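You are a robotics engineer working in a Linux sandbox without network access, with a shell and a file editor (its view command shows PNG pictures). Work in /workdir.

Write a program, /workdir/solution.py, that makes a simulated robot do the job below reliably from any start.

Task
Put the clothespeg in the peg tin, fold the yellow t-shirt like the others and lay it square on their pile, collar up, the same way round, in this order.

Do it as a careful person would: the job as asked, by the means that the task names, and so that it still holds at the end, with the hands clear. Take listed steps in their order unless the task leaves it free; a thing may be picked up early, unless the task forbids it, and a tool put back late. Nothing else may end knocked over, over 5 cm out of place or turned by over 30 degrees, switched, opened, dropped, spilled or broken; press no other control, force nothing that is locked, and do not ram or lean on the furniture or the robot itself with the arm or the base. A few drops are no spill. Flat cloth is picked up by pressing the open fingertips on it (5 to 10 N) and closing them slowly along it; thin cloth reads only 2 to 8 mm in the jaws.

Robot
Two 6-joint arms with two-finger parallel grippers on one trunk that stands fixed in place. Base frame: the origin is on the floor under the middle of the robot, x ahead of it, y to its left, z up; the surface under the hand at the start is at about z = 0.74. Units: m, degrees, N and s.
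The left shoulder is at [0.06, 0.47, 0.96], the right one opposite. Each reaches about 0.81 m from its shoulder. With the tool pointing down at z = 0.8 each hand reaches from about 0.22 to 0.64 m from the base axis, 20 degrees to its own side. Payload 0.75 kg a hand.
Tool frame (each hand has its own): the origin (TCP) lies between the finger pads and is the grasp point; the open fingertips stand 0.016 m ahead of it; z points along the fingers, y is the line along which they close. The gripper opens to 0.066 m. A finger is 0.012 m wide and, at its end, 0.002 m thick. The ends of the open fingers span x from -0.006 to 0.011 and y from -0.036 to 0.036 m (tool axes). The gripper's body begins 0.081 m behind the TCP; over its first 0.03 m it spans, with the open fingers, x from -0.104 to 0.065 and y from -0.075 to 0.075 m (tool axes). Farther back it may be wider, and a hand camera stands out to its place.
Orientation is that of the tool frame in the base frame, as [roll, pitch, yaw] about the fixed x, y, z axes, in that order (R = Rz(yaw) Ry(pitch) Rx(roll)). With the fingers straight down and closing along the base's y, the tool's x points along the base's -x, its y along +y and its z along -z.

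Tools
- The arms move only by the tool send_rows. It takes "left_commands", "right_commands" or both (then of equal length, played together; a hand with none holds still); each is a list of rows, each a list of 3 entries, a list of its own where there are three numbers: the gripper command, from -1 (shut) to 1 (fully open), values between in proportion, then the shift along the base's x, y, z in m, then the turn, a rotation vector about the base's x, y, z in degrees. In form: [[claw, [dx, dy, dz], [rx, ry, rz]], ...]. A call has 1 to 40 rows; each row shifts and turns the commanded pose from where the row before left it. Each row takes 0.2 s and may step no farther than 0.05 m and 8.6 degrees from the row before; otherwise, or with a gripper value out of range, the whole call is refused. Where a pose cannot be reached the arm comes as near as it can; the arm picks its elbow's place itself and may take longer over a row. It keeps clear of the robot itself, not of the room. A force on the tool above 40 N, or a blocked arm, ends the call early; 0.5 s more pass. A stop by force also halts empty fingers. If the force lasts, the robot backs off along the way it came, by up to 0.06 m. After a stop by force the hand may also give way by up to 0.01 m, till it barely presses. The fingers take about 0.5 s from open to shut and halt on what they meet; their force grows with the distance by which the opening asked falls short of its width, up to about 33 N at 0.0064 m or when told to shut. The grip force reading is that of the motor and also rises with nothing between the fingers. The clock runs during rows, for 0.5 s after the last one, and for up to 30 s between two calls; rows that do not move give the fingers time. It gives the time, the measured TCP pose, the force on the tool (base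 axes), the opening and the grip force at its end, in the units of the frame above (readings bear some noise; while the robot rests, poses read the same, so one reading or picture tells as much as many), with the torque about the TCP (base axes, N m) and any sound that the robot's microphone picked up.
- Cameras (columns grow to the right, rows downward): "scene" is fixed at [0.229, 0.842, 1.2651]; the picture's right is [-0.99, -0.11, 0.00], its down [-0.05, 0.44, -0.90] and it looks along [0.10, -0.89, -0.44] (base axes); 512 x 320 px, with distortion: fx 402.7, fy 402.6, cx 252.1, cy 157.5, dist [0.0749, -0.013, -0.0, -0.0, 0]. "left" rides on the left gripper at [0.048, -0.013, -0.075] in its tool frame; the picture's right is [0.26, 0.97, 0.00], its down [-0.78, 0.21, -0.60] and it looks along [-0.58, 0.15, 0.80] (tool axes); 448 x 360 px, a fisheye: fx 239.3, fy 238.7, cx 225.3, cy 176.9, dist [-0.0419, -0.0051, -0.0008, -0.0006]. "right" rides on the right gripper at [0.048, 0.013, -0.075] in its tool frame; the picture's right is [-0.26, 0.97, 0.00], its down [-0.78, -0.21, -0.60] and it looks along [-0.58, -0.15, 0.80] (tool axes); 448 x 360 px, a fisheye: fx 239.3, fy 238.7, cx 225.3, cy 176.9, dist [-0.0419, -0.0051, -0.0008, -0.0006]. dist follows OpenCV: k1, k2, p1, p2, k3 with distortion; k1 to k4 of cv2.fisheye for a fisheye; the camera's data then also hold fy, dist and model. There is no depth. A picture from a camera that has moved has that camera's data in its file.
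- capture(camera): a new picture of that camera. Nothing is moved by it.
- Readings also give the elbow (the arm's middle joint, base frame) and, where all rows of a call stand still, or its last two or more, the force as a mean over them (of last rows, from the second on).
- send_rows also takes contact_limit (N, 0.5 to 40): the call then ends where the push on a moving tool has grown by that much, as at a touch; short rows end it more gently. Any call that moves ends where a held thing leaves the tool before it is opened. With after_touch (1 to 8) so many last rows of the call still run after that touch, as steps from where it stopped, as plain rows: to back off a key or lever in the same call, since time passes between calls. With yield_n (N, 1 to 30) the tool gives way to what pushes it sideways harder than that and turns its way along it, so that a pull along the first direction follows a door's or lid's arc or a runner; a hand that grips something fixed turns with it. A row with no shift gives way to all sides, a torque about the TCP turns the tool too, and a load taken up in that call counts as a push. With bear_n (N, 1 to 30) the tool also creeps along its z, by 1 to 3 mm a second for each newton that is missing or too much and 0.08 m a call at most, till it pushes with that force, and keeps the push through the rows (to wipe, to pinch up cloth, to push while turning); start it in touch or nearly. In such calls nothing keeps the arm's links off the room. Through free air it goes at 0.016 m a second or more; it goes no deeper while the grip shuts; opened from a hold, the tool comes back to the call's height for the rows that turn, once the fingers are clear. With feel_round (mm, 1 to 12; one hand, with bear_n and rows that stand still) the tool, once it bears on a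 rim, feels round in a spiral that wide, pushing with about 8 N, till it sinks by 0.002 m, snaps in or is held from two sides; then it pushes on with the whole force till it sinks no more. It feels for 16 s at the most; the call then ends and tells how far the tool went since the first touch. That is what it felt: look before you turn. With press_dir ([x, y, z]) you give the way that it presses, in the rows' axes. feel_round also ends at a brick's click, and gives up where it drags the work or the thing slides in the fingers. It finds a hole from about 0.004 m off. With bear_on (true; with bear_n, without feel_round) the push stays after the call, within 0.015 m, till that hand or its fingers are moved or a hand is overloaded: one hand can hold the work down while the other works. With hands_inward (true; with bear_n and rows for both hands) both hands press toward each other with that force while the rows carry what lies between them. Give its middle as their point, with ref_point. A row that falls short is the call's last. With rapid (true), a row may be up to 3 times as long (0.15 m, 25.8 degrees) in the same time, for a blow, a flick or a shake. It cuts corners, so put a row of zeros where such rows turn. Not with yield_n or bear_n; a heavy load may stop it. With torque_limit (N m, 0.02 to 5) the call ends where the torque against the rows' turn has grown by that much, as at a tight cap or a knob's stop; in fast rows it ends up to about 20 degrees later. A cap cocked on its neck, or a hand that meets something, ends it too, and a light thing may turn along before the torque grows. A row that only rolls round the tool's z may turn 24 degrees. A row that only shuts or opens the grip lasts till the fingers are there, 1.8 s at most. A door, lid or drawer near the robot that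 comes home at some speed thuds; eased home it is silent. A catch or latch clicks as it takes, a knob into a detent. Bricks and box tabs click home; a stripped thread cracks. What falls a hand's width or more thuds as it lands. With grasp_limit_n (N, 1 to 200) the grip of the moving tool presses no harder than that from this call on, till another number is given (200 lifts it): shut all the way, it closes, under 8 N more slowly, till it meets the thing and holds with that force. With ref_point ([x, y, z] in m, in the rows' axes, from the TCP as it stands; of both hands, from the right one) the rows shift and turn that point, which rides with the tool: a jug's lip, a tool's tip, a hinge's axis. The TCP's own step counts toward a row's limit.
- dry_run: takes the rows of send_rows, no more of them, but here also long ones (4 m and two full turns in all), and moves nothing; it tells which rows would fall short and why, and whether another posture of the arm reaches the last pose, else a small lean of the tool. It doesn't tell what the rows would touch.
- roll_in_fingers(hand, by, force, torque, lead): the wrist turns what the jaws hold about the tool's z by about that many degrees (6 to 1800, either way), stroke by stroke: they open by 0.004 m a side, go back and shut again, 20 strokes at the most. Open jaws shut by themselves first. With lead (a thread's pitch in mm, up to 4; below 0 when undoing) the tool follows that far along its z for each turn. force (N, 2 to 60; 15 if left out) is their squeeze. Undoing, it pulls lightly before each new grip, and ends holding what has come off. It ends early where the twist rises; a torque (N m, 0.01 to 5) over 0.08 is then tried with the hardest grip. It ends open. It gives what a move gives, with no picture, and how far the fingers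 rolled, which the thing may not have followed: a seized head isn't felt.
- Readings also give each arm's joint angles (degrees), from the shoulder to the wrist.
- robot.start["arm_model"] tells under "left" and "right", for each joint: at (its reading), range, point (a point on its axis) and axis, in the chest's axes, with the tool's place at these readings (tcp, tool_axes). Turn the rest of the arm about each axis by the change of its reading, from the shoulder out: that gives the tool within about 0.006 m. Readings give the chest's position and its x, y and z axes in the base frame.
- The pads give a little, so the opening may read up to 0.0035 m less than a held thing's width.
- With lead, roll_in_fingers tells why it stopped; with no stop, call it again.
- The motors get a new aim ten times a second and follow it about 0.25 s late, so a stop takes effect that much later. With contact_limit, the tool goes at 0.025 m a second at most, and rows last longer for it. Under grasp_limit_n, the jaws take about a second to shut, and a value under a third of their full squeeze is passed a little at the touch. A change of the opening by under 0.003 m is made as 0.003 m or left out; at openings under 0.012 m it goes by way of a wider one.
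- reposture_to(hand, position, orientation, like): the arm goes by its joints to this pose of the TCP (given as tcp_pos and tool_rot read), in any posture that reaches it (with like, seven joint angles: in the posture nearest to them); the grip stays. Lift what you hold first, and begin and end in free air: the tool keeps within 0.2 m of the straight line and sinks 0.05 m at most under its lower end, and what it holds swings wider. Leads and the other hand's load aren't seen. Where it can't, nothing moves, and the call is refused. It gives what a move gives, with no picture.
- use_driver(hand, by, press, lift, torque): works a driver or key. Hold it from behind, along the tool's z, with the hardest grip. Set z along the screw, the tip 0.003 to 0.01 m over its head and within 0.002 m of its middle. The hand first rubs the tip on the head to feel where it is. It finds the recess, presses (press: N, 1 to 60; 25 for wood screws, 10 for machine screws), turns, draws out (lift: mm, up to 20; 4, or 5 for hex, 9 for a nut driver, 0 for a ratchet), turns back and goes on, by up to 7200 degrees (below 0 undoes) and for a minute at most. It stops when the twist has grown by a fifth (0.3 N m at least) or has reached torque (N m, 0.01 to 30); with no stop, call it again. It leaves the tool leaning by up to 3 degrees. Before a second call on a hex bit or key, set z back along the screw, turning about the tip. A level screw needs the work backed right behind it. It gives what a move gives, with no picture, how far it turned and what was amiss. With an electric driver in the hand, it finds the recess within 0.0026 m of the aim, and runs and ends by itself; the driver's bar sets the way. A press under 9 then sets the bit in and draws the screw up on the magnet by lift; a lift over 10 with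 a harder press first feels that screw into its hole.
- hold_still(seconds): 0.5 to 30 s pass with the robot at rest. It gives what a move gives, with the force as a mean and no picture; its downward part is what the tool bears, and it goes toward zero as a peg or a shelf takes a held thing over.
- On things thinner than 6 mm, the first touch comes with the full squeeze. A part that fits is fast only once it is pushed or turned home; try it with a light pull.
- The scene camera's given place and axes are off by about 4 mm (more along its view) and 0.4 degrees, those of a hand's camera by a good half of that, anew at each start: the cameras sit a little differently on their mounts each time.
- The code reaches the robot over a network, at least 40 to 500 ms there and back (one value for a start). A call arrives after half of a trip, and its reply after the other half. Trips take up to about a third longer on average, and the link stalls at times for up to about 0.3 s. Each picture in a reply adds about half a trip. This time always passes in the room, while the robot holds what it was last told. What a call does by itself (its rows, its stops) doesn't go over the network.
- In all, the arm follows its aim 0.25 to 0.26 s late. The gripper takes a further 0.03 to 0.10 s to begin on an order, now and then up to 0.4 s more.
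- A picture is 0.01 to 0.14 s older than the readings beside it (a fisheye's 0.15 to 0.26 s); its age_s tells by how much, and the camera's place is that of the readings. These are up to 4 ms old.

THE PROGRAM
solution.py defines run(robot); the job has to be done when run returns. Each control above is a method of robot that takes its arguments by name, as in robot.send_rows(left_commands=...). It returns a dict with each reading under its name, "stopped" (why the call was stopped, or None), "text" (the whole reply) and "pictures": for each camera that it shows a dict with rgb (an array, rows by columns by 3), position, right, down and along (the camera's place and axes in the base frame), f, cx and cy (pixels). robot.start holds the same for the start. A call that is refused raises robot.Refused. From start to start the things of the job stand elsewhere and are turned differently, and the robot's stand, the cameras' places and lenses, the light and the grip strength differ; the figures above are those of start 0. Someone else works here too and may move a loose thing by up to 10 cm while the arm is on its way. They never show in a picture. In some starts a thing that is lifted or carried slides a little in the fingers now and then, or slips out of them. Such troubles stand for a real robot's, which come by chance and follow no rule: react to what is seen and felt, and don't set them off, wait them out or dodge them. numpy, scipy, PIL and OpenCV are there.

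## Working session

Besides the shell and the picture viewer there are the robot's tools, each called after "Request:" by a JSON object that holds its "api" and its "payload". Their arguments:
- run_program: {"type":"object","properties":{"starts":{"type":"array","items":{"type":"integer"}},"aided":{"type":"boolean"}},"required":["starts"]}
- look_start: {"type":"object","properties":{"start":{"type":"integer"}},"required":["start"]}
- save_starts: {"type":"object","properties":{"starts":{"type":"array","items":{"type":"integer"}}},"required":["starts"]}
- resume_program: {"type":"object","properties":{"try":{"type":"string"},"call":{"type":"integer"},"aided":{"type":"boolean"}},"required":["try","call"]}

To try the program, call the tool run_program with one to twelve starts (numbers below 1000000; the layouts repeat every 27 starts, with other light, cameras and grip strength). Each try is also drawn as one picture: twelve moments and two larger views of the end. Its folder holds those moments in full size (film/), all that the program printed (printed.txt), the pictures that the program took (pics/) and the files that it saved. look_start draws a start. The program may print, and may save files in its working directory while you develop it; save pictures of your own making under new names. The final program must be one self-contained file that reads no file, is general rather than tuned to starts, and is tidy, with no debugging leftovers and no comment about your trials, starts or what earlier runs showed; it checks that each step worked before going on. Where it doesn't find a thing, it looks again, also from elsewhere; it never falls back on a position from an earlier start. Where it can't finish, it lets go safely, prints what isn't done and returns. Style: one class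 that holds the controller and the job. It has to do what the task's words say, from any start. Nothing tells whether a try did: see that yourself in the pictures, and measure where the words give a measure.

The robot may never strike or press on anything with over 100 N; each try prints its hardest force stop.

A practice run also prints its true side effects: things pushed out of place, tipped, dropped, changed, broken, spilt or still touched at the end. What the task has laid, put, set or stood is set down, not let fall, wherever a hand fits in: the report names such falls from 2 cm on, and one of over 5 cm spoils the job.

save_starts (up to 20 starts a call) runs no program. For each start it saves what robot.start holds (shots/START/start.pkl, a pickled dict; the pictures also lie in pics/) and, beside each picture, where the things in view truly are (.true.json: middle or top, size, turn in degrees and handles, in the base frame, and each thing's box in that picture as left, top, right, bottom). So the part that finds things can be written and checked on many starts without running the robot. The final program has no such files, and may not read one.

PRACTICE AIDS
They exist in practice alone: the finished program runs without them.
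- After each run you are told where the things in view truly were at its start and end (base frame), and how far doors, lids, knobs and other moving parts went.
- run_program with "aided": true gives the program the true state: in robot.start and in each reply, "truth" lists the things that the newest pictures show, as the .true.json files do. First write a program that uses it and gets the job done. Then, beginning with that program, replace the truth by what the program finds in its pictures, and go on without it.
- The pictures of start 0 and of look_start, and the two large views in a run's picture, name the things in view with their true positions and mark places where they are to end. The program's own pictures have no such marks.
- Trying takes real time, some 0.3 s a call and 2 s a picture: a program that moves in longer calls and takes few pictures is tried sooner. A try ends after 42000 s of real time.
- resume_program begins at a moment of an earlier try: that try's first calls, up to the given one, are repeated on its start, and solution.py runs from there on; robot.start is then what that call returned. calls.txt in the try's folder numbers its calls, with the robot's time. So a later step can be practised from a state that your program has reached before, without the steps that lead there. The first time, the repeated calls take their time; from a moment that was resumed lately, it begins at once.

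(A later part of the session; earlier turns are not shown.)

```bash
cd /workdir; sed -n 420,860p solution.py
```

```text
        bar, ring = (np.float32(part / part.sum()) for part in (beyond < 0, abs(beyond - 0.012) < 0.005))
        score = (cv2.filter2D(pale, -1, bar - ring) * hinge(2 * cv2.filter2D(ground, -1, ring) - 1)) * likely
        if score.max() > best[0]:
            best = (score.max(), np.r_[MAP.reshape(-1, 2)[score.argmax()], angle])
    return best


# ---------------------------------------------------------------- the shirt's lie

SHIRT_DEPTH = depth_in(painted(SHIRT + [0.3, 0]))
NO_CREASE = np.array([-1.0, 0, 0])


def shirt_depth(points, frame):
    return lookup(SHIRT_DEPTH, local(points, frame) + [0.3, 0])


def mirrored(points, crease):
    """A crease is a frame on the fold line whose first axis points into the cloth."""
    return placed(local(points, crease) * [-1, 1], crease)


def lying_at(points, frame, crease):
    """Where points of the flat shirt lie when it is folded over at a crease."""
    points = local(placed(points, frame), crease)
    return placed(np.stack([abs(points[..., 0]), points[..., 1]], -1), crease)


def folded_depth(points, frame, crease):
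    layers = np.maximum(shirt_depth(points, frame), shirt_depth(mirrored(points, crease), frame))
    return np.minimum(layers, local(points, crease)[..., 0])


def astray(apple, place):
    return area(apple & (length(MAP - place) > 0.06)) > 0.08 * APPLE_AREA + 0.2 * area(apple)


def read_lie(mask, apple):
    """Explain a silhouette as the shirt lying flat, or folded over once along one of the silhouette's sides."""
    depth, edge, outline = depth_in(mask), border(mask), dense(SHIRT, 0.015)
    edge = edge[::max(1, len(edge) // 100)]
    corners = cv2.approxPolyDP(convex(edge).astype(np.float32)[:, None], 0.015, True)[:, 0].astype(float)
    sides = sorted(zip(corners, np.roll(corners, -1, 0)), key=lambda side: -length(side[1] - side[0]))
    creases = [np.r_[(a + b) / 2, bearing(b - a) + 90] for a, b in sides[:3] if length(b - a) > 0.2]
    middles, angles = MAP[::5, ::5][mask[::5, ::5]], np.arange(0, 360, 10)[:, None]
    frames = np.concatenate([middles - 0.22 * toward(angles), np.repeat(angles[..., None], len(middles), 1)], -1)

    def misses(frame, crease, every=1):
        return np.concatenate([folded_depth(edge[::every], frame, crease),
                               hinge(-lookup(depth, lying_at(outline[::every], frame, crease)))], -1)

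    lies = []
    for crease in [NO_CREASE] + creases:
        cost = np.minimum(abs(misses(frames[:, :, None], crease, 3)), 0.03).mean(-1)
        least = cost.min(1)
        dips = np.flatnonzero((least <= np.roll(least, 1)) & (least <= np.roll(least, -1)))
        for i in sorted(dips, key=least.__getitem__)[:4]:
            start = np.r_[frames[i, cost[i].argmin()], crease]
            x, rest = settle(lambda x: misses(x[:3], x[3:]), start, (0.015, 0.006))
            rest *= 0.75 if crease is NO_CREASE else 1
            rest *= 2 if astray(apple, lying_at([APPLE, 0], x[:3], x[3:])) else 1
            lies.append(SimpleNamespace(frame=x[:3], crease=x[3:], cost=rest, mask=mask, depth=depth))
    lie = min(lies, key=lambda lie: lie.cost)
    lie.plain = overlap(mask, folded_depth(MAP, lie.frame, lie.crease) > 0) > 0.75
    return lie


def grip_at(mask, corner):
    """The spot at which to pinch a corner of the cloth, and the bearing that leads inward from it."""
    inward = unit(MAP[mask & (length(MAP - corner) < 0.05)].mean(0) - corner)
    return corner + 0.018 * inward, bearing(inward)


def bare_corners(lie, corners):
    """Where those of these corners of the flat shirt are that lie bare and stand out of its silhouette."""
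    flat, lying, hull = placed(corners, lie.frame), lying_at(corners, lie.frame, lie.crease), convex(border(lie.mask))
    doubled = shirt_depth(mirrored(flat, lie.crease), lie.frame) > -0.01
    covered = doubled & (abs(local(flat, lie.crease)[:, 0]) > 0.03)
    seen = hull[length(hull - lying[:, None]).argmin(1)]
    return seen[~covered & (length(seen - lying) < 0.045)]


def diagonals(lie):
    """Pairs of spots on a sleeve's tip and on the opposite corner of the hem, with mostly single cloth between."""
    for sleeve, hem in zip(SLEEVES, HEM[::-1]):
        spots = [grip_at(lie.mask, corner)[0] for corner in bare_corners(lie, [sleeve, hem])]
        if len(spots) == 2 and length(spots[0] - spots[1]) > 0.22:
            line = np.linspace(*spots)
            doubled = np.minimum(shirt_depth(line, lie.frame), shirt_depth(mirrored(line, lie.crease), lie.frame)) > 0
            if doubled.mean() < 0.52:
                yield from permutations(spots)


def collar_outline():
    top = dense(SHIRT)
    return top[(top[:, 0] > 0.3) & (abs(top[:, 1]) < 0.115)]


def rim_spots(depth, frame, across):
    """For each hand, a spot just inside the rim of a shoulder that lies across from a frame; none where it is not."""
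    lines = [placed(np.linspace([0.012, side], [-0.045, side], 30), frame) for side in (-across, across)]
    return np.concatenate([line[lookup(depth, line) > 0.008][:1] for line in lines])


def find_shoulders(lie, apple):
    """The frame that suits the collar's outline and the spots to pinch on the shoulders, if these show."""
    neck, ahead = lying_at([[SHOULDER[0], 0], [SHIRT_LENGTH, 0]], lie.frame, lie.crease)
    top = collar_outline() - [SHOULDER[0], 0]
    frame, _ = settle(lambda x: lookup(lie.depth, placed(top, x)), [*neck, bearing(ahead - neck)], (0.01, 0.004))
    spots = rim_spots(lie.depth, frame, SHOULDER[1])
    fits = np.mean(abs(lookup(lie.depth, placed(top, frame))) < 0.007) > 0.6
    frame[:2] = placed([-SHOULDER[0], 0], frame)
    if fits and len(spots) == 2 and not astray(apple, placed([APPLE, 0], frame)):
        return SimpleNamespace(frame=frame, spots=spots)
    return None


def lies_open(mask, shoulders):
    """Whether the shirt's trunk and shoulders lie flat, with little cloth anywhere else but in the sleeves."""
    along, across = np.moveaxis(local(MAP, shoulders.frame), -1, 0)
    trunk = (abs(along - 0.24) < 0.13) & (abs(across) < 0.125)
    stray = (along > SHIRT_LENGTH + 0.012) | (along < 0.15) & (abs(across) > 0.185)
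    return (min(mask[trunk & (across * side > 0.05)].mean() for side in (1, -1)) > 0.93 and area(mask & stray) < 0.002
            and local(shoulders.spots, shoulders.frame)[:, 0].min() > 0.36)


def fit_halved(mask, apple, guess):
    """The frame of the shirt folded in half, square to its fold, and how far along it that fold lies."""
    depth, collar, fold = depth_in(mask), collar_outline(), np.linspace([0, -0.1], [0, 0.1], 120)

    def misses(x):
        outline = placed(np.r_[collar, fold + [x[3], 0]], x[:3])
        return np.r_[lookup(depth, outline), np.repeat(local(apple, x[:3])[1] / 2, 60)]

    x, _ = settle(misses, [*(apple - APPLE * toward(guess)), guess, HALF_FOLD], (0.03, 0.01))
    return x[:3], x[3]


# ---------------------------------------------------------------- pushing the pile

RUN_UP, PUSH_LEAN, LOADED_LEAN = 0.035, 22, 28
PUSH_WRISTS = (HAND + FINGERTIP) * toward([80, 60])
PUSH_KINDS = list(product((0, 90, 180, 270), (-5, -2.5, 0, 2.5, 5)))
POSE_STEP = np.array([0.02, 0.02, 10])
POSES = np.stack(np.mgrid[14:37, -36:8, :36], -1) * POSE_STEP


def pose_cells(frames):
    cells = (frames - POSES[0, 0, 0]) / POSE_STEP
    return np.clip(cells[..., 0], 0, 22), np.clip(cells[..., 1], 0, 43), cells[..., 2] % 36


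def pose_lookup(field, frames):
    return ndimage.map_coordinates(np.dstack([field, field[..., :1]]), pose_cells(frames), order=1)


def arc(starts, face, bend, travel):
    """The pile's frames, and the fingertips' (x, y, way), as one of its faces is pushed along a circle."""
    behind, aside, follows = (0.114, -0.008 * bend, 0.8) if face % 180 == 0 else (0.09, -0.01 * bend, 1)
    turned, starts = np.degrees(bend * travel)[:, None], starts[..., None, :]
    shifts = (travel * np.sinc(turned[:, 0] / 360))[:, None] * toward(face + turned[:, 0] / 2)
    touches = placed([-behind, aside], np.c_[shifts, turned + face])
    middles = placed([behind, -aside], np.c_[touches, follows * turned + face])
    return (np.concatenate([placed(middles, starts), starts[..., 2:] + follows * turned], -1),
            np.concatenate([placed(touches, starts), starts[..., 2:] + turned + face], -1))


def push_toil(path, travel, room):
    """For each hand, what it costs to push so far along a path; endless from where it lacks reach or room."""
    ways, toil = toward(path[..., 2]), {}
    tips = path[..., :2] - np.where(travel > 0, 0, RUN_UP)[:, None] * ways
    aside = 0.033 * ways[..., ::-1] * [1, -1]
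    free = np.minimum(lookup(room, tips + aside, 0), lookup(room, tips - aside, 0)) > 0.022
    free &= tips[..., 0] > 0.27 + 0.04 * hinge(ways[..., 0])
    for hand, effort in (("left", 1.8), ("right", 1)):
        stretch = np.minimum(*(np.hypot(radius(hand, tips - back * ways), up - 0.21) for back, up in PUSH_WRISTS))
        easy = free & (stretch < REACH - 0.008) & (radius(hand, tips - 0.06 * ways) > 0.28)
        toil[hand] = np.where(np.logical_and.accumulate(easy, -1) & (travel > 0), effort + 2 * travel, np.inf)
    return toil


def push_guide(error, room, table):
    """For each pose of the pile: the risk of passing there, and the toil left, on average, till error is under 1."""
    clearance = np.min([lookup(room, placed(point, POSES)) for point in dense(convex(FOLDED * 1.07), 0.04)], 0)
    risk = (hinge(0.025 - clearance) / 0.012)**2 + hinge(0.06 - clearance) / 0.06
    risk += (hinge(0.115 - lookup(table, POSES[..., :2])) / 0.025)**2
    travel, moves = np.arange(16) * 0.02, []
    for face, bend in PUSH_KINDS:
        frames, path = arc(POSES, face, bend, travel)
        cells = np.ravel_multi_index(np.rint(pose_cells(frames)).astype(int), risk.shape, mode="wrap")
        toil = np.minimum(*push_toil(path, travel, room).values()) + np.maximum.accumulate(risk.ravel()[cells], -1)
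        moves.append((cells.astype(np.uint16), toil.astype(np.float32)))
    rest = np.full(risk.shape, 40.0)
    for _ in range(14):
        best = np.min([(toil + np.float32(rest.ravel())[cells]).min(-1) for cells, toil in moves], 0)
        rest = np.where(error(POSES) < 1, error(POSES) / 2, np.minimum(best, 40))
        rest = ndimage.gaussian_filter(rest, 0.5, mode=("nearest", "nearest", "wrap"))
    return SimpleNamespace(risk=risk, rest=rest, room=room, error=error)


def best_push(frame, guide, shunned):
    """The hand, the fingertips' path and the pile's next frame for the push that leaves the least toil."""
    travel, options = np.arange(31) * 0.01, []
    for face, bend in PUSH_KINDS:
        frames, path = arc(frame, face, bend, travel)
        after = np.where(guide.error(frames) < 0.8, guide.error(frames) / 2,
                         pose_lookup(guide.rest, frames) + 2.0 * (travel < 0.035))
        after += np.maximum.accumulate(pose_lookup(guide.risk, frames)) + 4 * (face == shunned)
        for hand, toil in push_toil(path, travel, guide.room).items():
            n = np.argmin(toil + after)
            options.append(SimpleNamespace(toil=(toil + after)[n], hand=hand, face=face, path=path[:n + 1],
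                                           frame=frames[n]))
    return min(options, key=lambda option: option.toil)


# ---------------------------------------------------------------- the job

class Folder:
    """Drives both arms through the job. A step that goes wrong raises RuntimeError and is made good by its caller."""

    def __init__(self, robot):
        self.robot, self.state = robot, robot.start
        self.error = {"left": np.zeros(12), "right": np.zeros(12), "scene": np.zeros(6)}
        self.mount, self.command, self.aim, self.yaw, self.adrift = {}, {}, {}, {}, set()
        self.things, self.homes, self.table, self.edge = {}, {}, None, None
        self.turns, self.overhang = None, None
        self.openings, self.layings, self.last_step = 0, 0, None
        for hand in SIDE:
            p, R = forward(hand, self.joints(hand))
            pic = picture(robot.start["pictures"][hand])
            self.mount[hand] = (R.T @ (pic.position - p), R.T @ pic.R)
            self.aim[hand] = SimpleNamespace(grip=OPEN)
            self.resync(hand)

    @staticmethod
    def expect(condition, trouble):
        if not condition:
            raise RuntimeError(trouble)

    # ------------------------------------------------------------ moving

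    def joints(self, hand):
        return np.radians(np.delete(self.state[hand + "_joint angles"], 2))

    def pose(self, hand):
        """Where the tool truly is."""
        return forward(hand, self.joints(hand) + self.error[hand][:6])

    def tip(self, hand):
        p, R = self.pose(hand)
        return p + R[:, 2] * FINGERTIP

    def width(self, hand):
        return self.state[hand + "_gripper_width"]

    def holds(self, hand):
        return self.aim[hand].grip == SHUT and self.width(hand) > 0.0008

    def resync(self, hand):
        """Take the measured pose for the commanded one, till the hand is free to regain that exactly."""
        p, R = forward(hand, self.joints(hand))
        self.command[hand] = (p + [0, 0, SAG / 2], R)
        self.aim[hand].p, self.aim[hand].R = self.pose(hand)
        self.adrift.add(hand)

    def leg_rows(self, hands, leg):
        """Rows for one straight leg, spaced evenly within the limits of a row."""
        shares, step, paths, grips = np.linspace(0, 1, 13), leg.get("step", 0.047), {}, {}
        for hand in hands:
            aim, goal = self.aim[hand], leg.get(hand, {})
            p, R, grip = np.asarray(goal.get("p", aim.p), float), goal.get("R", aim.R), goal.get("grip", aim.grip)
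            roll = [inverse(hand, *within_reach(hand, *pose))[5] for pose in ((aim.p, aim.R), (p, R))]
            spin = -SIDE[hand] * (roll[1] - roll[0]) if abs(roll[1] - roll[0]) > 1.5 else 0
            turn = Rotation.from_matrix(R @ about(2, -spin) @ aim.R.T).as_rotvec()
            paths[hand] = (aim.p, p - aim.p, aim.R, turn, spin)
            grips[hand] = (aim.grip if leg.get("gently") else grip, grip)
            aim.p, aim.R, aim.grip = p, R, grip

        def commanded(hand, share):
            p, shift, R, turn, spin = paths[hand]
            R = Rotation.from_rotvec(turn * share).as_matrix() @ R @ about(2, spin * share)
            return forward(hand, inverse(hand, *within_reach(hand, p + shift * share, R)) - self.error[hand][:6])

        def steps(hand, shares):
            poses = [self.command[hand]] + [commanded(hand, share) for share in shares[1:]]
            turns = Rotation.from_matrix([b[1] @ a[1].T for a, b in zip(poses, poses[1:])]).as_rotvec(degrees=True)
            return np.diff([p for p, _ in poses], axis=0), turns, poses[-1]

        loads = [np.maximum(length(shifts) / step, length(turns) / 8.2)
                 for shifts, turns, _ in (steps(hand, shares) for hand in hands)]
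        effort = np.r_[0, np.cumsum(np.max(loads, 0) + 1e-6)]
        count = max(leg.get("rows", 1), int(np.ceil(effort[-1] - 0.01)))
        moves = {hand: steps(hand, np.interp(np.linspace(0, effort[-1], count + 1), effort, shares)) for hand in hands}
        rows = {hand: [] for hand in hands}
        for i in range(count):
            parts = 1 + int(max(max(length(shifts[i]) / (step + 0.0029), length(turns[i]) / 8.55)
                                for shifts, turns, _ in moves.values()))
            for hand, (shifts, turns, self.command[hand]) in moves.items():
                grip = np.interp(i + 1, [0, count], grips[hand])
                rows[hand] += [[float(grip), (shifts[i] / parts).tolist(), (turns[i] / parts).tolist()]] * parts
        return rows

    def move(self, *legs):
        """Play legs of the form {hand: {p, R, grip}, step, rows, gently}."""
        hands = [hand for hand in SIDE if any(hand in leg for leg in legs)]
        parts = [self.leg_rows(hands, leg) for leg in legs]
        rows = {hand: [row for part in parts for row in part[hand]] for hand in hands}
        for first in range(0, len(rows[hands[0]]), 40):
            self.state = self.robot.send_rows(**{hand + "_commands": rows[hand][first:first + 40] for hand in hands})
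            cut_short = self.state["stopped"] or "out of reach" in self.state["text"]
            if cut_short:
                break
        shortfall = max(length(self.command[hand][0] - forward(hand, self.joints(hand))[0]) for hand in hands)
        if cut_short or shortfall > 0.07:
            for hand in hands:
                self.resync(hand)
            self.expect(not self.state["stopped"], self.state["stopped"])
            self.expect(shortfall < 0.035, "a pose is out of reach")

    def raised(self, hands, by, **more):
        return {hand: dict(p=self.aim[hand].p + [0, 0, by], **more) for hand in hands}

    @staticmethod
    def parked(*hands):
        return {hand: dict(p=[0.34, 0.42 * SIDE[hand], 1.04], R=tool(-25 * SIDE[hand]), grip=OPEN) for hand in hands}

    def let_go(self, hands, opening=0.035):
        self.attempt(self.move, {hand: dict(grip=jaws(opening)) for hand in hands}, self.raised(hands, 0.08))

    def regain(self, hand):
        """Park an empty hand by its joints, which fixes its commanded pose; that lies higher by the arm's sag."""
        aim, pose = self.aim[hand], self.parked(hand)[hand]
        self.attempt(self.move, {hand: dict(p=at(aim.p, max(aim.p[2], 0.95)), grip=OPEN)})
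        q = inverse(hand, pose["p"], pose["R"]) - self.error[hand][:6]
        p, R = forward(hand, q)
        self.state = self.robot.reposture_to(
            hand=hand, position=(p + [0, 0, SAG]).tolist(), like=np.insert(np.degrees(q), 2, 0).tolist(),
            orientation=Rotation.from_matrix(R).as_euler("xyz", True).tolist())
        if self.state["stopped"]:
            self.resync(hand)
        else:
            self.command[hand], aim.p, aim.R = (p, R), np.array(pose["p"]), pose["R"]
            self.adrift.remove(hand)

    def stance(self, tips, yaws, give=(20, 25, 5), **more):
        return stance(tips, yaws, self.things.values(), give, **more)

    def pinch(self, spots, yaws, opening, tries=2):
        """Press the open fingertips on the cloth, close them along it and lift it a little."""
        plan = self.stance({hand: at(spot, TABLE) for hand, spot in spots.items()}, yaws)
        self.expect(plan.fault < 0.006, "the cloth is out of reach")
        self.yaw.update({hand: yaws[hand] + twist for hand, twist in zip(spots, plan.turns[::3])})
        self.turns, empty = None, list(spots)

        def above(height, apart=0, **more):
            """So high over the goals, and higher by what one of two fingers, that far apart, hangs lower."""
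            return {hand: dict(pose, p=goals[hand] + [0, 0, height + 0.4 * apart * abs(pose["R"][2, 1])], **more)
                    for hand, pose in plan.poses.items() if hand in goals}

        for deeper in 0.003 * np.arange(tries):
            goals = {hand: plan.poses[hand]["p"] for hand in empty}
            self.move(above(0.11, grip=jaws(opening)), above(0.045))
            for hand, goal in goals.items():
                miss = np.clip(self.pose(hand)[0] - goal - [0, 0, 0.045], -0.015, 0.015)
                press = 0.004 + deeper + 0.018 * hinge(radius(hand, goal) - 0.42)
                goals[hand] = goal - miss - at(0.003 * toward(heading(hand, goal)), press)
            self.move(above(0.008, opening), above(0.003, opening), dict(above(0, grip=SHUT), rows=3, gently=True))
            self.move(above(0.045))
            empty = [hand for hand in spots if not self.holds(hand)]
            if not empty:
                return
        raise RuntimeError("a pinch came up empty")

    def carry(self, *way, turn=0, step=0.047):
        """Take what both hands hold through pairs of fingertip places, turning the hands on the way."""
        legs = []
        for tips in way:
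            self.yaw = {hand: self.yaw[hand] + turn / len(way) for hand in SIDE}
            yaws = {hand: heading(hand, tips[hand]) + np.clip(self.yaw[hand] - heading(hand, tips[hand]), -150, 150)
                    for hand in SIDE}
            plan = self.stance({hand: tips[hand] for hand in SIDE}, yaws, (25, 25, 20), seed=self.turns)
            legs.append(dict(plan.poses, step=step))
            self.turns = plan.turns
        self.move(*legs)
        self.expect(all(map(self.holds, SIDE)), "the shirt slipped")

    def lower(self, *way):
        """Carry down a way, and make up on its last leg for the hands' sag."""
        self.carry(*way[:-1], step=0.035)
        sag = {hand: np.clip(way[-2][hand] - self.tip(hand), -0.015, 0.015) * [0, 0, 1] for hand in SIDE}
        self.carry({hand: way[-1][hand] + sag[hand] for hand in SIDE})

    def hoist(self, goal):
        """Lift what both hands hold and swing it round to a pair of places, never wider than it was picked up."""
        start = {hand: self.tip(hand) + [0, 0, 0.07] for hand in SIDE}
        (first, first_line), (last, last_line) = (((t["left"] + t["right"]) / 2, t["left"] - t["right"])
                                                  for t in (start, goal))
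        turn, way = wrap(bearing(last_line) - bearing(first_line)), [start]
        for share in np.linspace(0, 1, 2 + int(abs(turn) / 25))[1:]:
            span = length(first_line[:2]) + share * (length(last_line[:2]) - length(first_line[:2]))
            line = at(span * toward(bearing(first_line) + share * turn), share * last_line[2])
            way.append({hand: first + share * (last - first) + SIDE[hand] * line / 2 for hand in SIDE})
        self.carry(*way, turn=turn)

    def tauten(self, tips, most):
        """Draw the hands apart from these places till the cloth holds them back; give the span to keep."""
        middle, line = (tips["left"] + tips["right"]) / 2, tips["left"] - tips["right"]
        span = length(line)
        while True:
            reached = length(self.tip("left") - self.tip("right"))
            if span - reached > 0.016 or span > most:
                return reached + 0.013
            span += 0.022
            self.carry({hand: middle + SIDE[hand] * unit(line) * span / 2 for hand in SIDE})

    # ------------------------------------------------------------ seeing

    def place_camera(self, pic, error=None):
        """Set a picture's true viewpoint from its read one and the camera's errors."""
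        e = self.error[pic.name] if error is None else error
        slip = Rotation.from_rotvec(e[-3:]).as_matrix()
        if pic.name == "scene":
            pic.position, pic.R = pic.read[0] + e[:3], pic.read[1] @ slip
        else:
            p, R = forward(pic.name, pic.read + e[:6])
            offset, axes = self.mount[pic.name]
            pic.position, pic.R = p + R @ (offset + e[6:9]), R @ axes @ slip
        return pic

    def adopt(self, name, data):
        pic = picture(data)
        pic.name, pic.read = name, (pic.position, pic.R)
        if name != "scene":
            offset, axes = self.mount[name]
            R = pic.R @ axes.T
            pic.read = inverse(name, pic.position - R @ offset, R)
        return self.place_camera(pic)

    def shoot(self, name):
        return self.adopt(name, self.robot.capture(camera=name)["pictures"][name])
```

```bash
cd /workdir; sed -n 860,1200p solution.py
```

```text
    def view(self, poses, *idle):
        """Pictures by empty hands from these poses, once they have come to rest; an idle hand is parked."""
        for hand in sorted(self.adrift.intersection([*poses, *idle])):
            self.attempt(self.regain, hand)
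        self.move({**{hand: dict(pose, grip=OPEN) for hand, pose in poses.items()}, **self.parked(*idle)}, {})
        return [self.shoot(hand) for hand in poses]

    def tour(self, stops, middle=0):
        """Pictures by both hands from mirrored stops (place, yaw, lean), and one of the scene."""
        pics = []
        for (x, y, z), yaw, lean in stops:
            pics += self.view({hand: dict(p=[x, middle + y * k, z], R=tool(yaw * k, lean)) for hand, k in SIDE.items()})
        return pics + [self.shoot("scene")]

    def look_round(self, shift=0):
        return self.tour([((0.36, 0.2 + shift, 1.08), -20, -15), ((0.46, 0.3 + shift, 1.02), -110, 10),
                          ((0.5, 0.36 + shift, 1.1), 10, 10), ((0.42, 0.18 + shift, 1.0), 50, -20),
                          ((0.33, 0.25 + shift, 1.12), -45, 10)])

    def look_down(self):
        return self.tour([((0.37, 0.17, 1.105), -25, 0), ((0.5, 0.19, 1.08), -30, 10)], MIDDLE - 0.03)

    def look_at(self, hand, xy, *idle):
        pics = []
        for swing, back in ((-15, 0.05), (15, 0.11)):
            yaw, back = heading(hand, xy) + swing, max(back, radius(hand, xy) + back - 0.56)
            pics += self.view({hand: dict(p=at(xy[:2] - toward(yaw) * back, 1.06), R=tool(yaw))}, *idle)
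        return pics

    def calibrate(self, pics):
        """Find the joints' and cameras' errors that make all pictures agree on the table's mottling."""
        arm = np.r_[np.radians([1.5, 0.7, 0.7, 4, 1.5, 3]), [0.0025] * 3, np.radians([0.2] * 3)]
        spread = np.r_[arm, arm, [0.005] * 3, np.radians([0.4] * 3)]
        parts = {"left": slice(0, 12), "right": slice(12, 24), "scene": slice(24, 30)}
        scaled = np.zeros(30)

        def gaps(x):
            for pic in pics:
                self.place_camera(pic, (x * spread)[parts[pic.name]])
            origins = np.array([pic.position for pic in pics])[owners]
            lines = np.einsum("nkij,nkj->nki", np.array([pic.R for pic in pics])[owners], sights)
            points = origins + lines * (TABLE - origins[..., 2:]) / lines[..., 2:]
            return (points[:, 0] - points[:, 1])[:, :2]

        for search, tolerances in ((24, (0.03, 0.01, 0.004)), (8, (0.004,)), (4, (0.003,))):
            grains, owners, sights = [table_grain(pic) for pic in pics], [], []
            for i, j in combinations(range(len(pics)), 2):
                for pair in match_grain(grains[j], grains[i], search):
                    owners.append((j, i))
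                    sights.append([(at(xy, TABLE) - pics[k].position) @ pics[k].R for xy, k in zip(pair, (j, i))])
            if len(owners) < 30:
                return False
            owners, sights = np.array(owners), np.array(sights)
            for tolerance in np.repeat(tolerances, 2):
                weight = 1 / np.hypot(tolerance, length(gaps(scaled)))[:, None] / np.sqrt(1 + len(owners) / 200)
                scaled = least_squares(lambda x: np.r_[(gaps(x) * weight).ravel(), x], scaled, max_nfev=4).x
            agreeing = np.median(length(gaps(scaled))) < 0.008
        if agreeing:
            self.error = {name: (scaled * spread)[part] for name, part in parts.items()}
            for hand, aim in self.aim.items():
                aim.p, aim.R = forward(hand, inverse(hand, *self.command[hand]) + self.error[hand][:6])
        return agreeing

    def shirt_in(self, pics, z=TABLE + 0.006, around=None):
        """The shirt's silhouette, with the apple printed on it; red that reaches well beyond the cloth is the tin."""
        yellow, red = (survey(pics, colour, z) * (self.table > -0.07) * (MAP_X < 0.84) for colour in ("yellow", "red"))
        hull = hull_of(largest(yellow > 0.5, around))
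        tin = ndimage.binary_propagation((red > 0.5) & ~ndimage.binary_dilation(hull, iterations=10), mask=red > 0.5)
        return largest(yellow + red * (hull & ~tin) > 0.5, around)

    def tray_in(self, pics, middle, angles):
        """The tray's frame, from all sides but its left one, which may overhang the table."""
        filled = (survey(pics, "pale", RIM - 0.003) > 0.5) & (self.table > 0.005)
        rim = dense(TRAY)
        frame, share = fit_outline(hull_of(largest(filled, middle)), rim[rim[:, 1] < 0.08], middle, angles)
        return frame if share > 0.5 and length(frame[:2] - middle) < 0.14 else None

    def tin_in(self, pics):
        return find_thing(hull_of(largest((survey(pics, "red", RIM) > 0.5) & (MAP_X < 0.83) & (MAP_Y < 0))), TIN)

    def pile_in(self, pics, near=None, angles=range(0, 360, 45)):
        """The pile's frame; once the shirt hides the pile, it is told from the shirt's known overhang."""
        cloth = (survey(pics, "green", PILE_TOP - 0.005) > 0.5) & (self.table > -0.04)
        if self.overhang is None:
            return find_thing(cloth, FOLDED, angles)
        shirt = self.shirt_in(pics, PILE_TOP + 0.015, near)
        frame = find_thing(largest(cloth | shirt, near), FOLDED * 1.05, angles)
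        if frame is not None and shirt.any():
            frame[:2] = placed(extent(shirt, frame).mean(0) - self.overhang, frame)
        return frame

    def peg_in(self, pics):
        """The peg's place and yaw and the level that it lies on: the table, the pile or the tin."""
        tin, pile, beyond, finds = self.things["tin"], self.things["pile"], self.table < 0.008, []
        on_table = (self.table > 0.02) & (MAP_X < 0.82) & (MAP_Y < 0.5) & (distance_to(tin, at(MAP, TABLE)) > 0.01)
        on_pile = distance_to(pile, at(MAP, TABLE)) == 0
        in_tin = (abs(local(MAP, tin.frame)) < tin.half - 0.012).all(-1)
        for colour, level, likely in (("table", TABLE, 1.35 * on_table), ("green", PILE_TOP, on_pile),
                                      ("red", TABLE + 0.012, in_tin)):
            ground = sum(survey(pics, name, level + 0.01) for name in {colour, "table"})
            score, peg = find_peg(survey(pics, "pale", level + 0.01) * ~beyond, np.maximum(ground, beyond), likely)
            finds.append((score, np.r_[peg, level]))
        score, peg = max(finds, key=lambda find: find[0])
        return peg if score > 0.5 else None

    def take_stock(self):
        """Calibrate the arms, and find the table, the tin, the pile and the tray."""
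        pics = [self.adopt(name, data) for name, data in self.robot.start["pictures"].items()]
        for shift in (0, 0.05, -0.02):
            pics = [self.place_camera(pic) for pic in pics[-11:] + self.look_round(shift)]
            if not self.calibrate(pics):
                continue
            self.table = depth_in(hull_of(largest(survey(pics, "table", TABLE) > 0.6)))
            self.edge, heap = MAP_X[(self.table > 0) & (abs(MAP_Y) < 0.2)].min(initial=1), self.shirt_in(pics, RIM)
            tray = self.tray_in(pics, MAP[heap].mean(0), range(-60, 90, 30)) if heap.any() else None
            found = {"tin": (self.tin_in(pics), TIN, RIM + 0.005), "pile": (self.pile_in(pics), FOLDED, PILE_TOP),
                     "tray": (tray, TRAY, RIM)}
            if all(frame is not None for frame, _, _ in found.values()):
                self.things = {name: block(*thing) for name, thing in found.items()}
                return pics
        raise RuntimeError("the tin, the pile and the tray with the shirt were not all found")

    # ------------------------------------------------------------ the peg

    def grasp_peg(self, hand, peg, lean):
        """Hover over the peg, follow it if it has moved, and take it by its middle."""
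        for _ in range(4):
            yaw = easy_yaw(hand, peg, peg[2])
            p, R = within_reach(hand, at(peg, peg[3] + 0.018), tool(yaw, lean))
            hover = p - R[:, 2] * 0.13 - at(toward(yaw), 0) * 0.03
            seen = self.peg_in(self.view({hand: dict(p=hover, R=R)}, OTHER[hand]))
            self.expect(seen is not None and radius(hand, seen) < 0.72, "the peg is no longer where it was")
            shift, turn, peg = length(seen[:2] - peg[:2]), abs(wrap(seen[2] - peg[2], 180)), seen
            if shift < 0.015 and turn < 15:
                break
        p = at(peg, peg[3] + 0.018)
        self.move({hand: dict(p=p + [0, 0, 0.04], grip=jaws(0.04))})
        self.move({hand: dict(p=p - np.clip(self.pose(hand)[0] - p, -0.012, 0.012) * [1, 1, 0]), "step": 0.025},
                  {hand: dict(grip=SHUT), "rows": 2})
        self.expect(0.008 < self.width(hand) < 0.024, "the grasp missed the peg")

    def deliver_peg(self, hand, p, R):
        """Carry the peg to a place and set it down."""
        clear = max(0.845, self.aim[hand].p[2] + 0.04)
        self.move({hand: dict(p=at(self.aim[hand].p, clear))}, {hand: dict(p=at(p, clear + 0.02), R=R)},
                  {hand: dict(p=p + [0, 0, 0.065])})
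        self.expect(self.width(hand) > 0.008, "the peg slipped")
        self.move({hand: dict(p=p - np.clip(self.pose(hand)[0] - p, -0.015, 0.015) * [1, 1, 0]), "step": 0.025})
        self.expect(self.width(hand) > 0.008, "the peg slipped")
        self.let_go([hand], 0.03)

    def stow_peg(self, pics):
        """The right hand serves the tin; the left one first brings over a peg that lies too far off for it."""
        tin = self.things["tin"]
        for attempt in range(10):
            try:
                close = self.look_at("right", tin.frame)
                frame, peg = self.tin_in(close), self.peg_in(pics + close)
                tin.frame = tin.frame if frame is None else frame
                self.expect(peg is not None, "the peg is not in sight")
                ends = local(placed([[0.055, 0], [-0.055, 0]], peg[:3]), tin.frame)
                if (abs(ends) < tin.half - 0.002).all():
                    return
                if radius("right", peg) > 0.61 and radius("left", peg) < radius("right", peg):
                    self.grasp_peg("left", peg, 0)
                    self.deliver_peg("left", np.array([max(0.38, self.edge + 0.09), -0.03, TABLE + 0.019]), tool(-20))
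                    pics = self.look_down()
                else:
                    p = at(tin.frame, TABLE + 0.024)
                    R = within_reach("right", p, tool(easy_yaw("right", p, tin.frame[2])))[1]
                    self.grasp_peg("right", peg, np.clip(np.degrees(np.arcsin(-R[2, 0])), -25, 25))
                    self.deliver_peg("right", p + at(R[:2, 2] * 0.006, 0.006 * abs(R[2, 1])), R)
                    pics = []
            except RuntimeError as trouble:
                print("Peg:", trouble)
                self.let_go(SIDE, 0.04)
                pics = self.look_round(0.02 * (attempt % 3))
        raise RuntimeError("the peg could not be brought into the tin")

    # ------------------------------------------------------------ the tray and the pile

    def shift_tray(self, goal):
        """Slide the tray by its right rim."""
        tray = self.things["tray"]
        for _ in range(5):
            pics = self.look_at("left", tray.frame, "right")
            frame = self.tray_in(pics, tray.frame[:2], tray.frame[2] + np.array([-15, 15]))
            tray.frame = tray.frame if frame is None else frame
            if length(tray.frame[:2] - goal[:2]) < 0.02 and abs(wrap(tray.frame[2] - goal[2])) < 10:
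                return
            rim = min((tray.half - 0.003) * [[1, 0], [-1, 0], [0, 1], [0, -1]], key=lambda p: placed(p, tray.frame)[1])
            start, end = placed(rim, tray.frame), placed(rim, goal)
            yaw = easy_yaw("left", start, tray.frame[2] + bearing(rim) + 90)
            try:
                self.move({"left": dict(p=at(start, 0.88), R=tool(yaw), grip=jaws(0.04))})
                self.move({"left": dict(p=at(start, RIM - 0.006))}, {"left": dict(grip=SHUT), "rows": 2})
                self.expect(self.holds("left"), "the grasp missed the rim")
                self.move({"left": dict(p=at(end, RIM - 0.003), R=tool(yaw + wrap(goal[2] - tray.frame[2])))})
            except RuntimeError as trouble:
                print("Tray:", trouble)
            if self.holds("left"):
                tray.frame = np.r_[self.tip("left")[:2] - (end - goal[:2]), goal[2]]
            self.let_go(["left"], 0.04)
        raise RuntimeError("the tray could not be moved")

    def find_pile(self, near):
        """Find the pile anew, somewhere between its last frame and this one."""
        pile, pics = self.things["pile"], []
        turn = near[2] - pile.frame[2]
        angles = pile.frame[2] + turn / 2 + (abs(turn) / 2 + 20) * np.linspace(-1, 1, 5)
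        for place in (near[:2], (near + pile.frame)[:2] / 2 + [0.03, -0.06], pile.frame[:2] + [-0.03, 0.06]):
            pics += self.look_at("right", place, "left")
            frame = self.pile_in(pics, place, angles)
            if frame is not None:
                pile.frame = frame
                return pics
        pile.frame = near
        raise RuntimeError("the pile is not in sight")

    def push(self, hand, path, room):
        """Push along (x, y, way) with both fingertips just over the table, leaning to touch only the bottom shirt."""
        flip = easy_yaw(hand, path.mean(0), path[:, 2].mean()) - path[:, 2].mean()
        lean = (PUSH_LEAN if self.overhang is None else LOADED_LEAN) * np.cos(np.radians(flip))
        skim = 0.0015 + (0.011 if lean > 0 else -0.006) * np.sin(np.radians(lean))
        trim, floor = np.zeros(3), skim

        def spot(step, height=skim, back=0):
            return at(step[:2] - back * toward(step[2]), TABLE + height)

        def pose(step, *offsets):
            tips, yaws = {hand: spot(step, *offsets) + trim}, {hand: step[2] + flip}
            return stance(tips, yaws, [self.things["tin"]], (3, 20, 4), lean).poses

        for back in RUN_UP + np.array([0, 0.02, 0.04]):
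            fingers = placed([[-back, 0.033], [-back, -0.033]], path[0])
            self.expect(back == RUN_UP or lookup(room, fingers).min() > 0.022, "there is no room beside the pile")
            trim[:] = 0
            self.move({hand: dict(pose(path[0], 0.12, back + 0.01)[hand], grip=OPEN), **self.parked(OTHER[hand])},
                      pose(path[0], 0.06, back + 0.01), pose(path[0], 0.02, back))
            trim[:] = np.clip(spot(path[0], 0.02, back) - self.tip(hand), -0.014, 0.014)
            if self.tip(hand)[2] < TABLE + 0.037:
                self.move(pose(path[0], skim, back))
            if self.tip(hand)[2] < TABLE + 0.015:
                break
        self.expect(self.tip(hand)[2] < TABLE + 0.015, "the fingers do not get down beside the pile")
        # Joint friction holds a hand up as it sinks or moves outward, and down as it moves inward.
        trim[2] = 0.8 * trim[2] + 0.003 * (1 - toward(path[0, 2]) @ toward(heading(hand, path[0])))
        for step in [path[0], *path[:0:-4][::-1]]:
            self.move(dict(pose(step), step=0.025))
            miss, height = spot(step) - self.tip(hand), self.tip(hand)[2] - TABLE
            floor, lag = np.clip(height, 0.001, floor), length(miss[:2])
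            if height - floor > (0.006 if lag > 0.02 else 0.011):
                break
            trim[:2] = np.clip(trim[:2] + 0.5 * miss[:2], -0.014, 0.014)
            trim[2] += 0.8 * miss[2] if miss[2] < 0 else 0.4 * miss[2] + np.clip((lag - 0.009) / 3, 0, 0.004)
        else:
            self.move(dict(pose(step), rows=2))
        self.move(pose(step, 0.022, 0.035), pose(step, 0.13, 0.05))

    def move_pile(self, error, shirt=None):
        """Push the pile, looking after each push, till error(frame) is under 1."""
        pile, guide, shunned = self.things["pile"], None, None
        for pushes in range(30):
            if error(pile.frame) < np.interp(pushes, [2, 6], [1, 1.35]):
                return
            taken = np.any([distance_to(self.things[name], at(MAP, TABLE)) == 0 for name in ("tin", "tray")], 0)
            guide = guide or push_guide(error, depth_in(~taken if shirt is None else ~(taken | shirt)), self.table)
            push = best_push(pile.frame, guide, shunned)
            if push.toil > 35:
                break
            shunned = None if self.attempt(self.push, push.hand, push.path, guide.room) else push.face
            if shunned is not None or push.hand == "left":
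                self.let_go([push.hand], 0.066)
            self.find_pile(push.frame)
        self.expect(error(pile.frame) < 1.7, "the pile could not be pushed into place")

    def return_pile(self, shirt=None):
        home = self.homes["pile"]
        self.move_pile(lambda f: np.hypot(length(f[..., :2] - home[:2]) / 0.023, wrap(f[..., 2] - home[2]) / 14), shirt)

    # ------------------------------------------------------------ opening the shirt out

    def lift_heap(self, hand, pics):
        """Take hold of the shirt by its top, where it lies on the tray or on the pile."""
        top = self.shirt_in(pics, RIM + 0.02)
        self.expect(top.any(), "the shirt is not in sight")
        spot = MAP[top].mean(0)
        floor = PILE_TOP if distance_to(self.things["pile"], at(spot, TABLE)) < 0.01 else TABLE + 0.004
        self.move({hand: dict(p=at(spot, 0.92), R=tool(heading(hand, spot)), grip=OPEN), **self.parked(OTHER[hand])})
        for z in np.linspace(0.825, floor + 0.012, 4):
            self.move({hand: dict(p=at(spot, z), grip=OPEN)}, {hand: dict(grip=SHUT), "rows": 2})
            if self.width(hand) > 0.002:
                return
            self.move({hand: dict(grip=OPEN), "rows": 2})
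        raise RuntimeError("the shirt could not be taken hold of")

    def take_end(self, lie):
        """Pinch the shirt by a bare sleeve, else where it stands out, by turns across and along its longest span."""
        middle, corners = MAP[lie.mask].mean(0), convex(border(lie.mask))
        first, last = max(combinations(corners, 2), key=lambda ends: length(ends[1] - ends[0]))
        self.openings += 1
        across = abs(local(corners, [*first, bearing(last - first)])[:, 1])
        sleeves = bare_corners(lie, SLEEVES) if lie.plain and self.openings % 4 else []
        for corner in [*sleeves, *corners[np.argsort(-across if self.openings % 2 else -length(corners - middle))]]:
            spot = corner + 0.018 * unit(middle - corner)
            hand = "right" if radius("right", spot) < 0.66 else min(SIDE, key=lambda hand: radius(hand, spot))
            yaw = easy_yaw(hand, spot, bearing(middle - corner))
            if self.can_pinch(hand, spot) and self.stance({hand: at(spot, TABLE)}, {hand: yaw}).fault < 0.003:
                self.move(self.parked(OTHER[hand]))
                self.pinch({hand: spot}, {hand: yaw}, 0.055)
                return hand
        raise RuntimeError("no end of the shirt can be reached")

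    def can_pinch(self, hand, spot):
        return (radius(hand, spot) < 0.715 and lookup(self.table, spot[None])[0] > 0.015
                and all(distance_to(box, at(spot, TABLE)) > 0.03 for box in self.things.values()))

    def trail(self, hand, drop, lift=0.12):
        """Let the shirt hang from one hand, then lay most of it down with its lowest end toward the other hand."""
        k, other = SIDE[hand], OTHER[hand]
        x, y, R = max(0.41, self.edge + 0.11), 0.06 - 0.06 * k, tool(-70 * k)
        self.move({**self.raised([hand], lift), other: dict(grip=OPEN)},
                  {hand: dict(p=[x, y + 0.02 * k, TABLE + drop + 0.06], R=R), **self.parked(other)})
        self.expect(self.holds(hand), "the shirt slipped")
        self.move({hand: dict(p=[x, y, TABLE + drop])},
                  {hand: dict(p=[x + 0.05, y + (drop - 0.16) * k, TABLE + 0.16])})
        self.expect(self.holds(hand), "the shirt slipped")
        self.yaw[hand] = -70 * k

    def open_out(self, hand, by_end):
        """Pass the shirt on by its lowest end till the hands hold it far apart, then spread it."""
        for passes in range(4):
            self.trail(hand, *((0.47,) if by_end else (0.39, 0.36)))
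            other, held = OTHER[hand], self.tip(hand)
            mask = self.shirt_in(self.look_at(other, np.array([held[0] - 0.03, 0.07])))
            cloth = mask & ((held[1] - MAP_Y) * SIDE[hand] > 0.05)
            self.expect(cloth.sum() > 100, "the shirt's end is not in sight")
            spot, inward = grip_at(cloth, max(MAP[cloth], key=lambda point: length(point - held[:2])))
            self.pinch({other: spot}, {other: easy_yaw(other, spot, inward)}, 0.055)
            span = length(spot - held[:2]) + 0.55 * (held[2] - TABLE)
```

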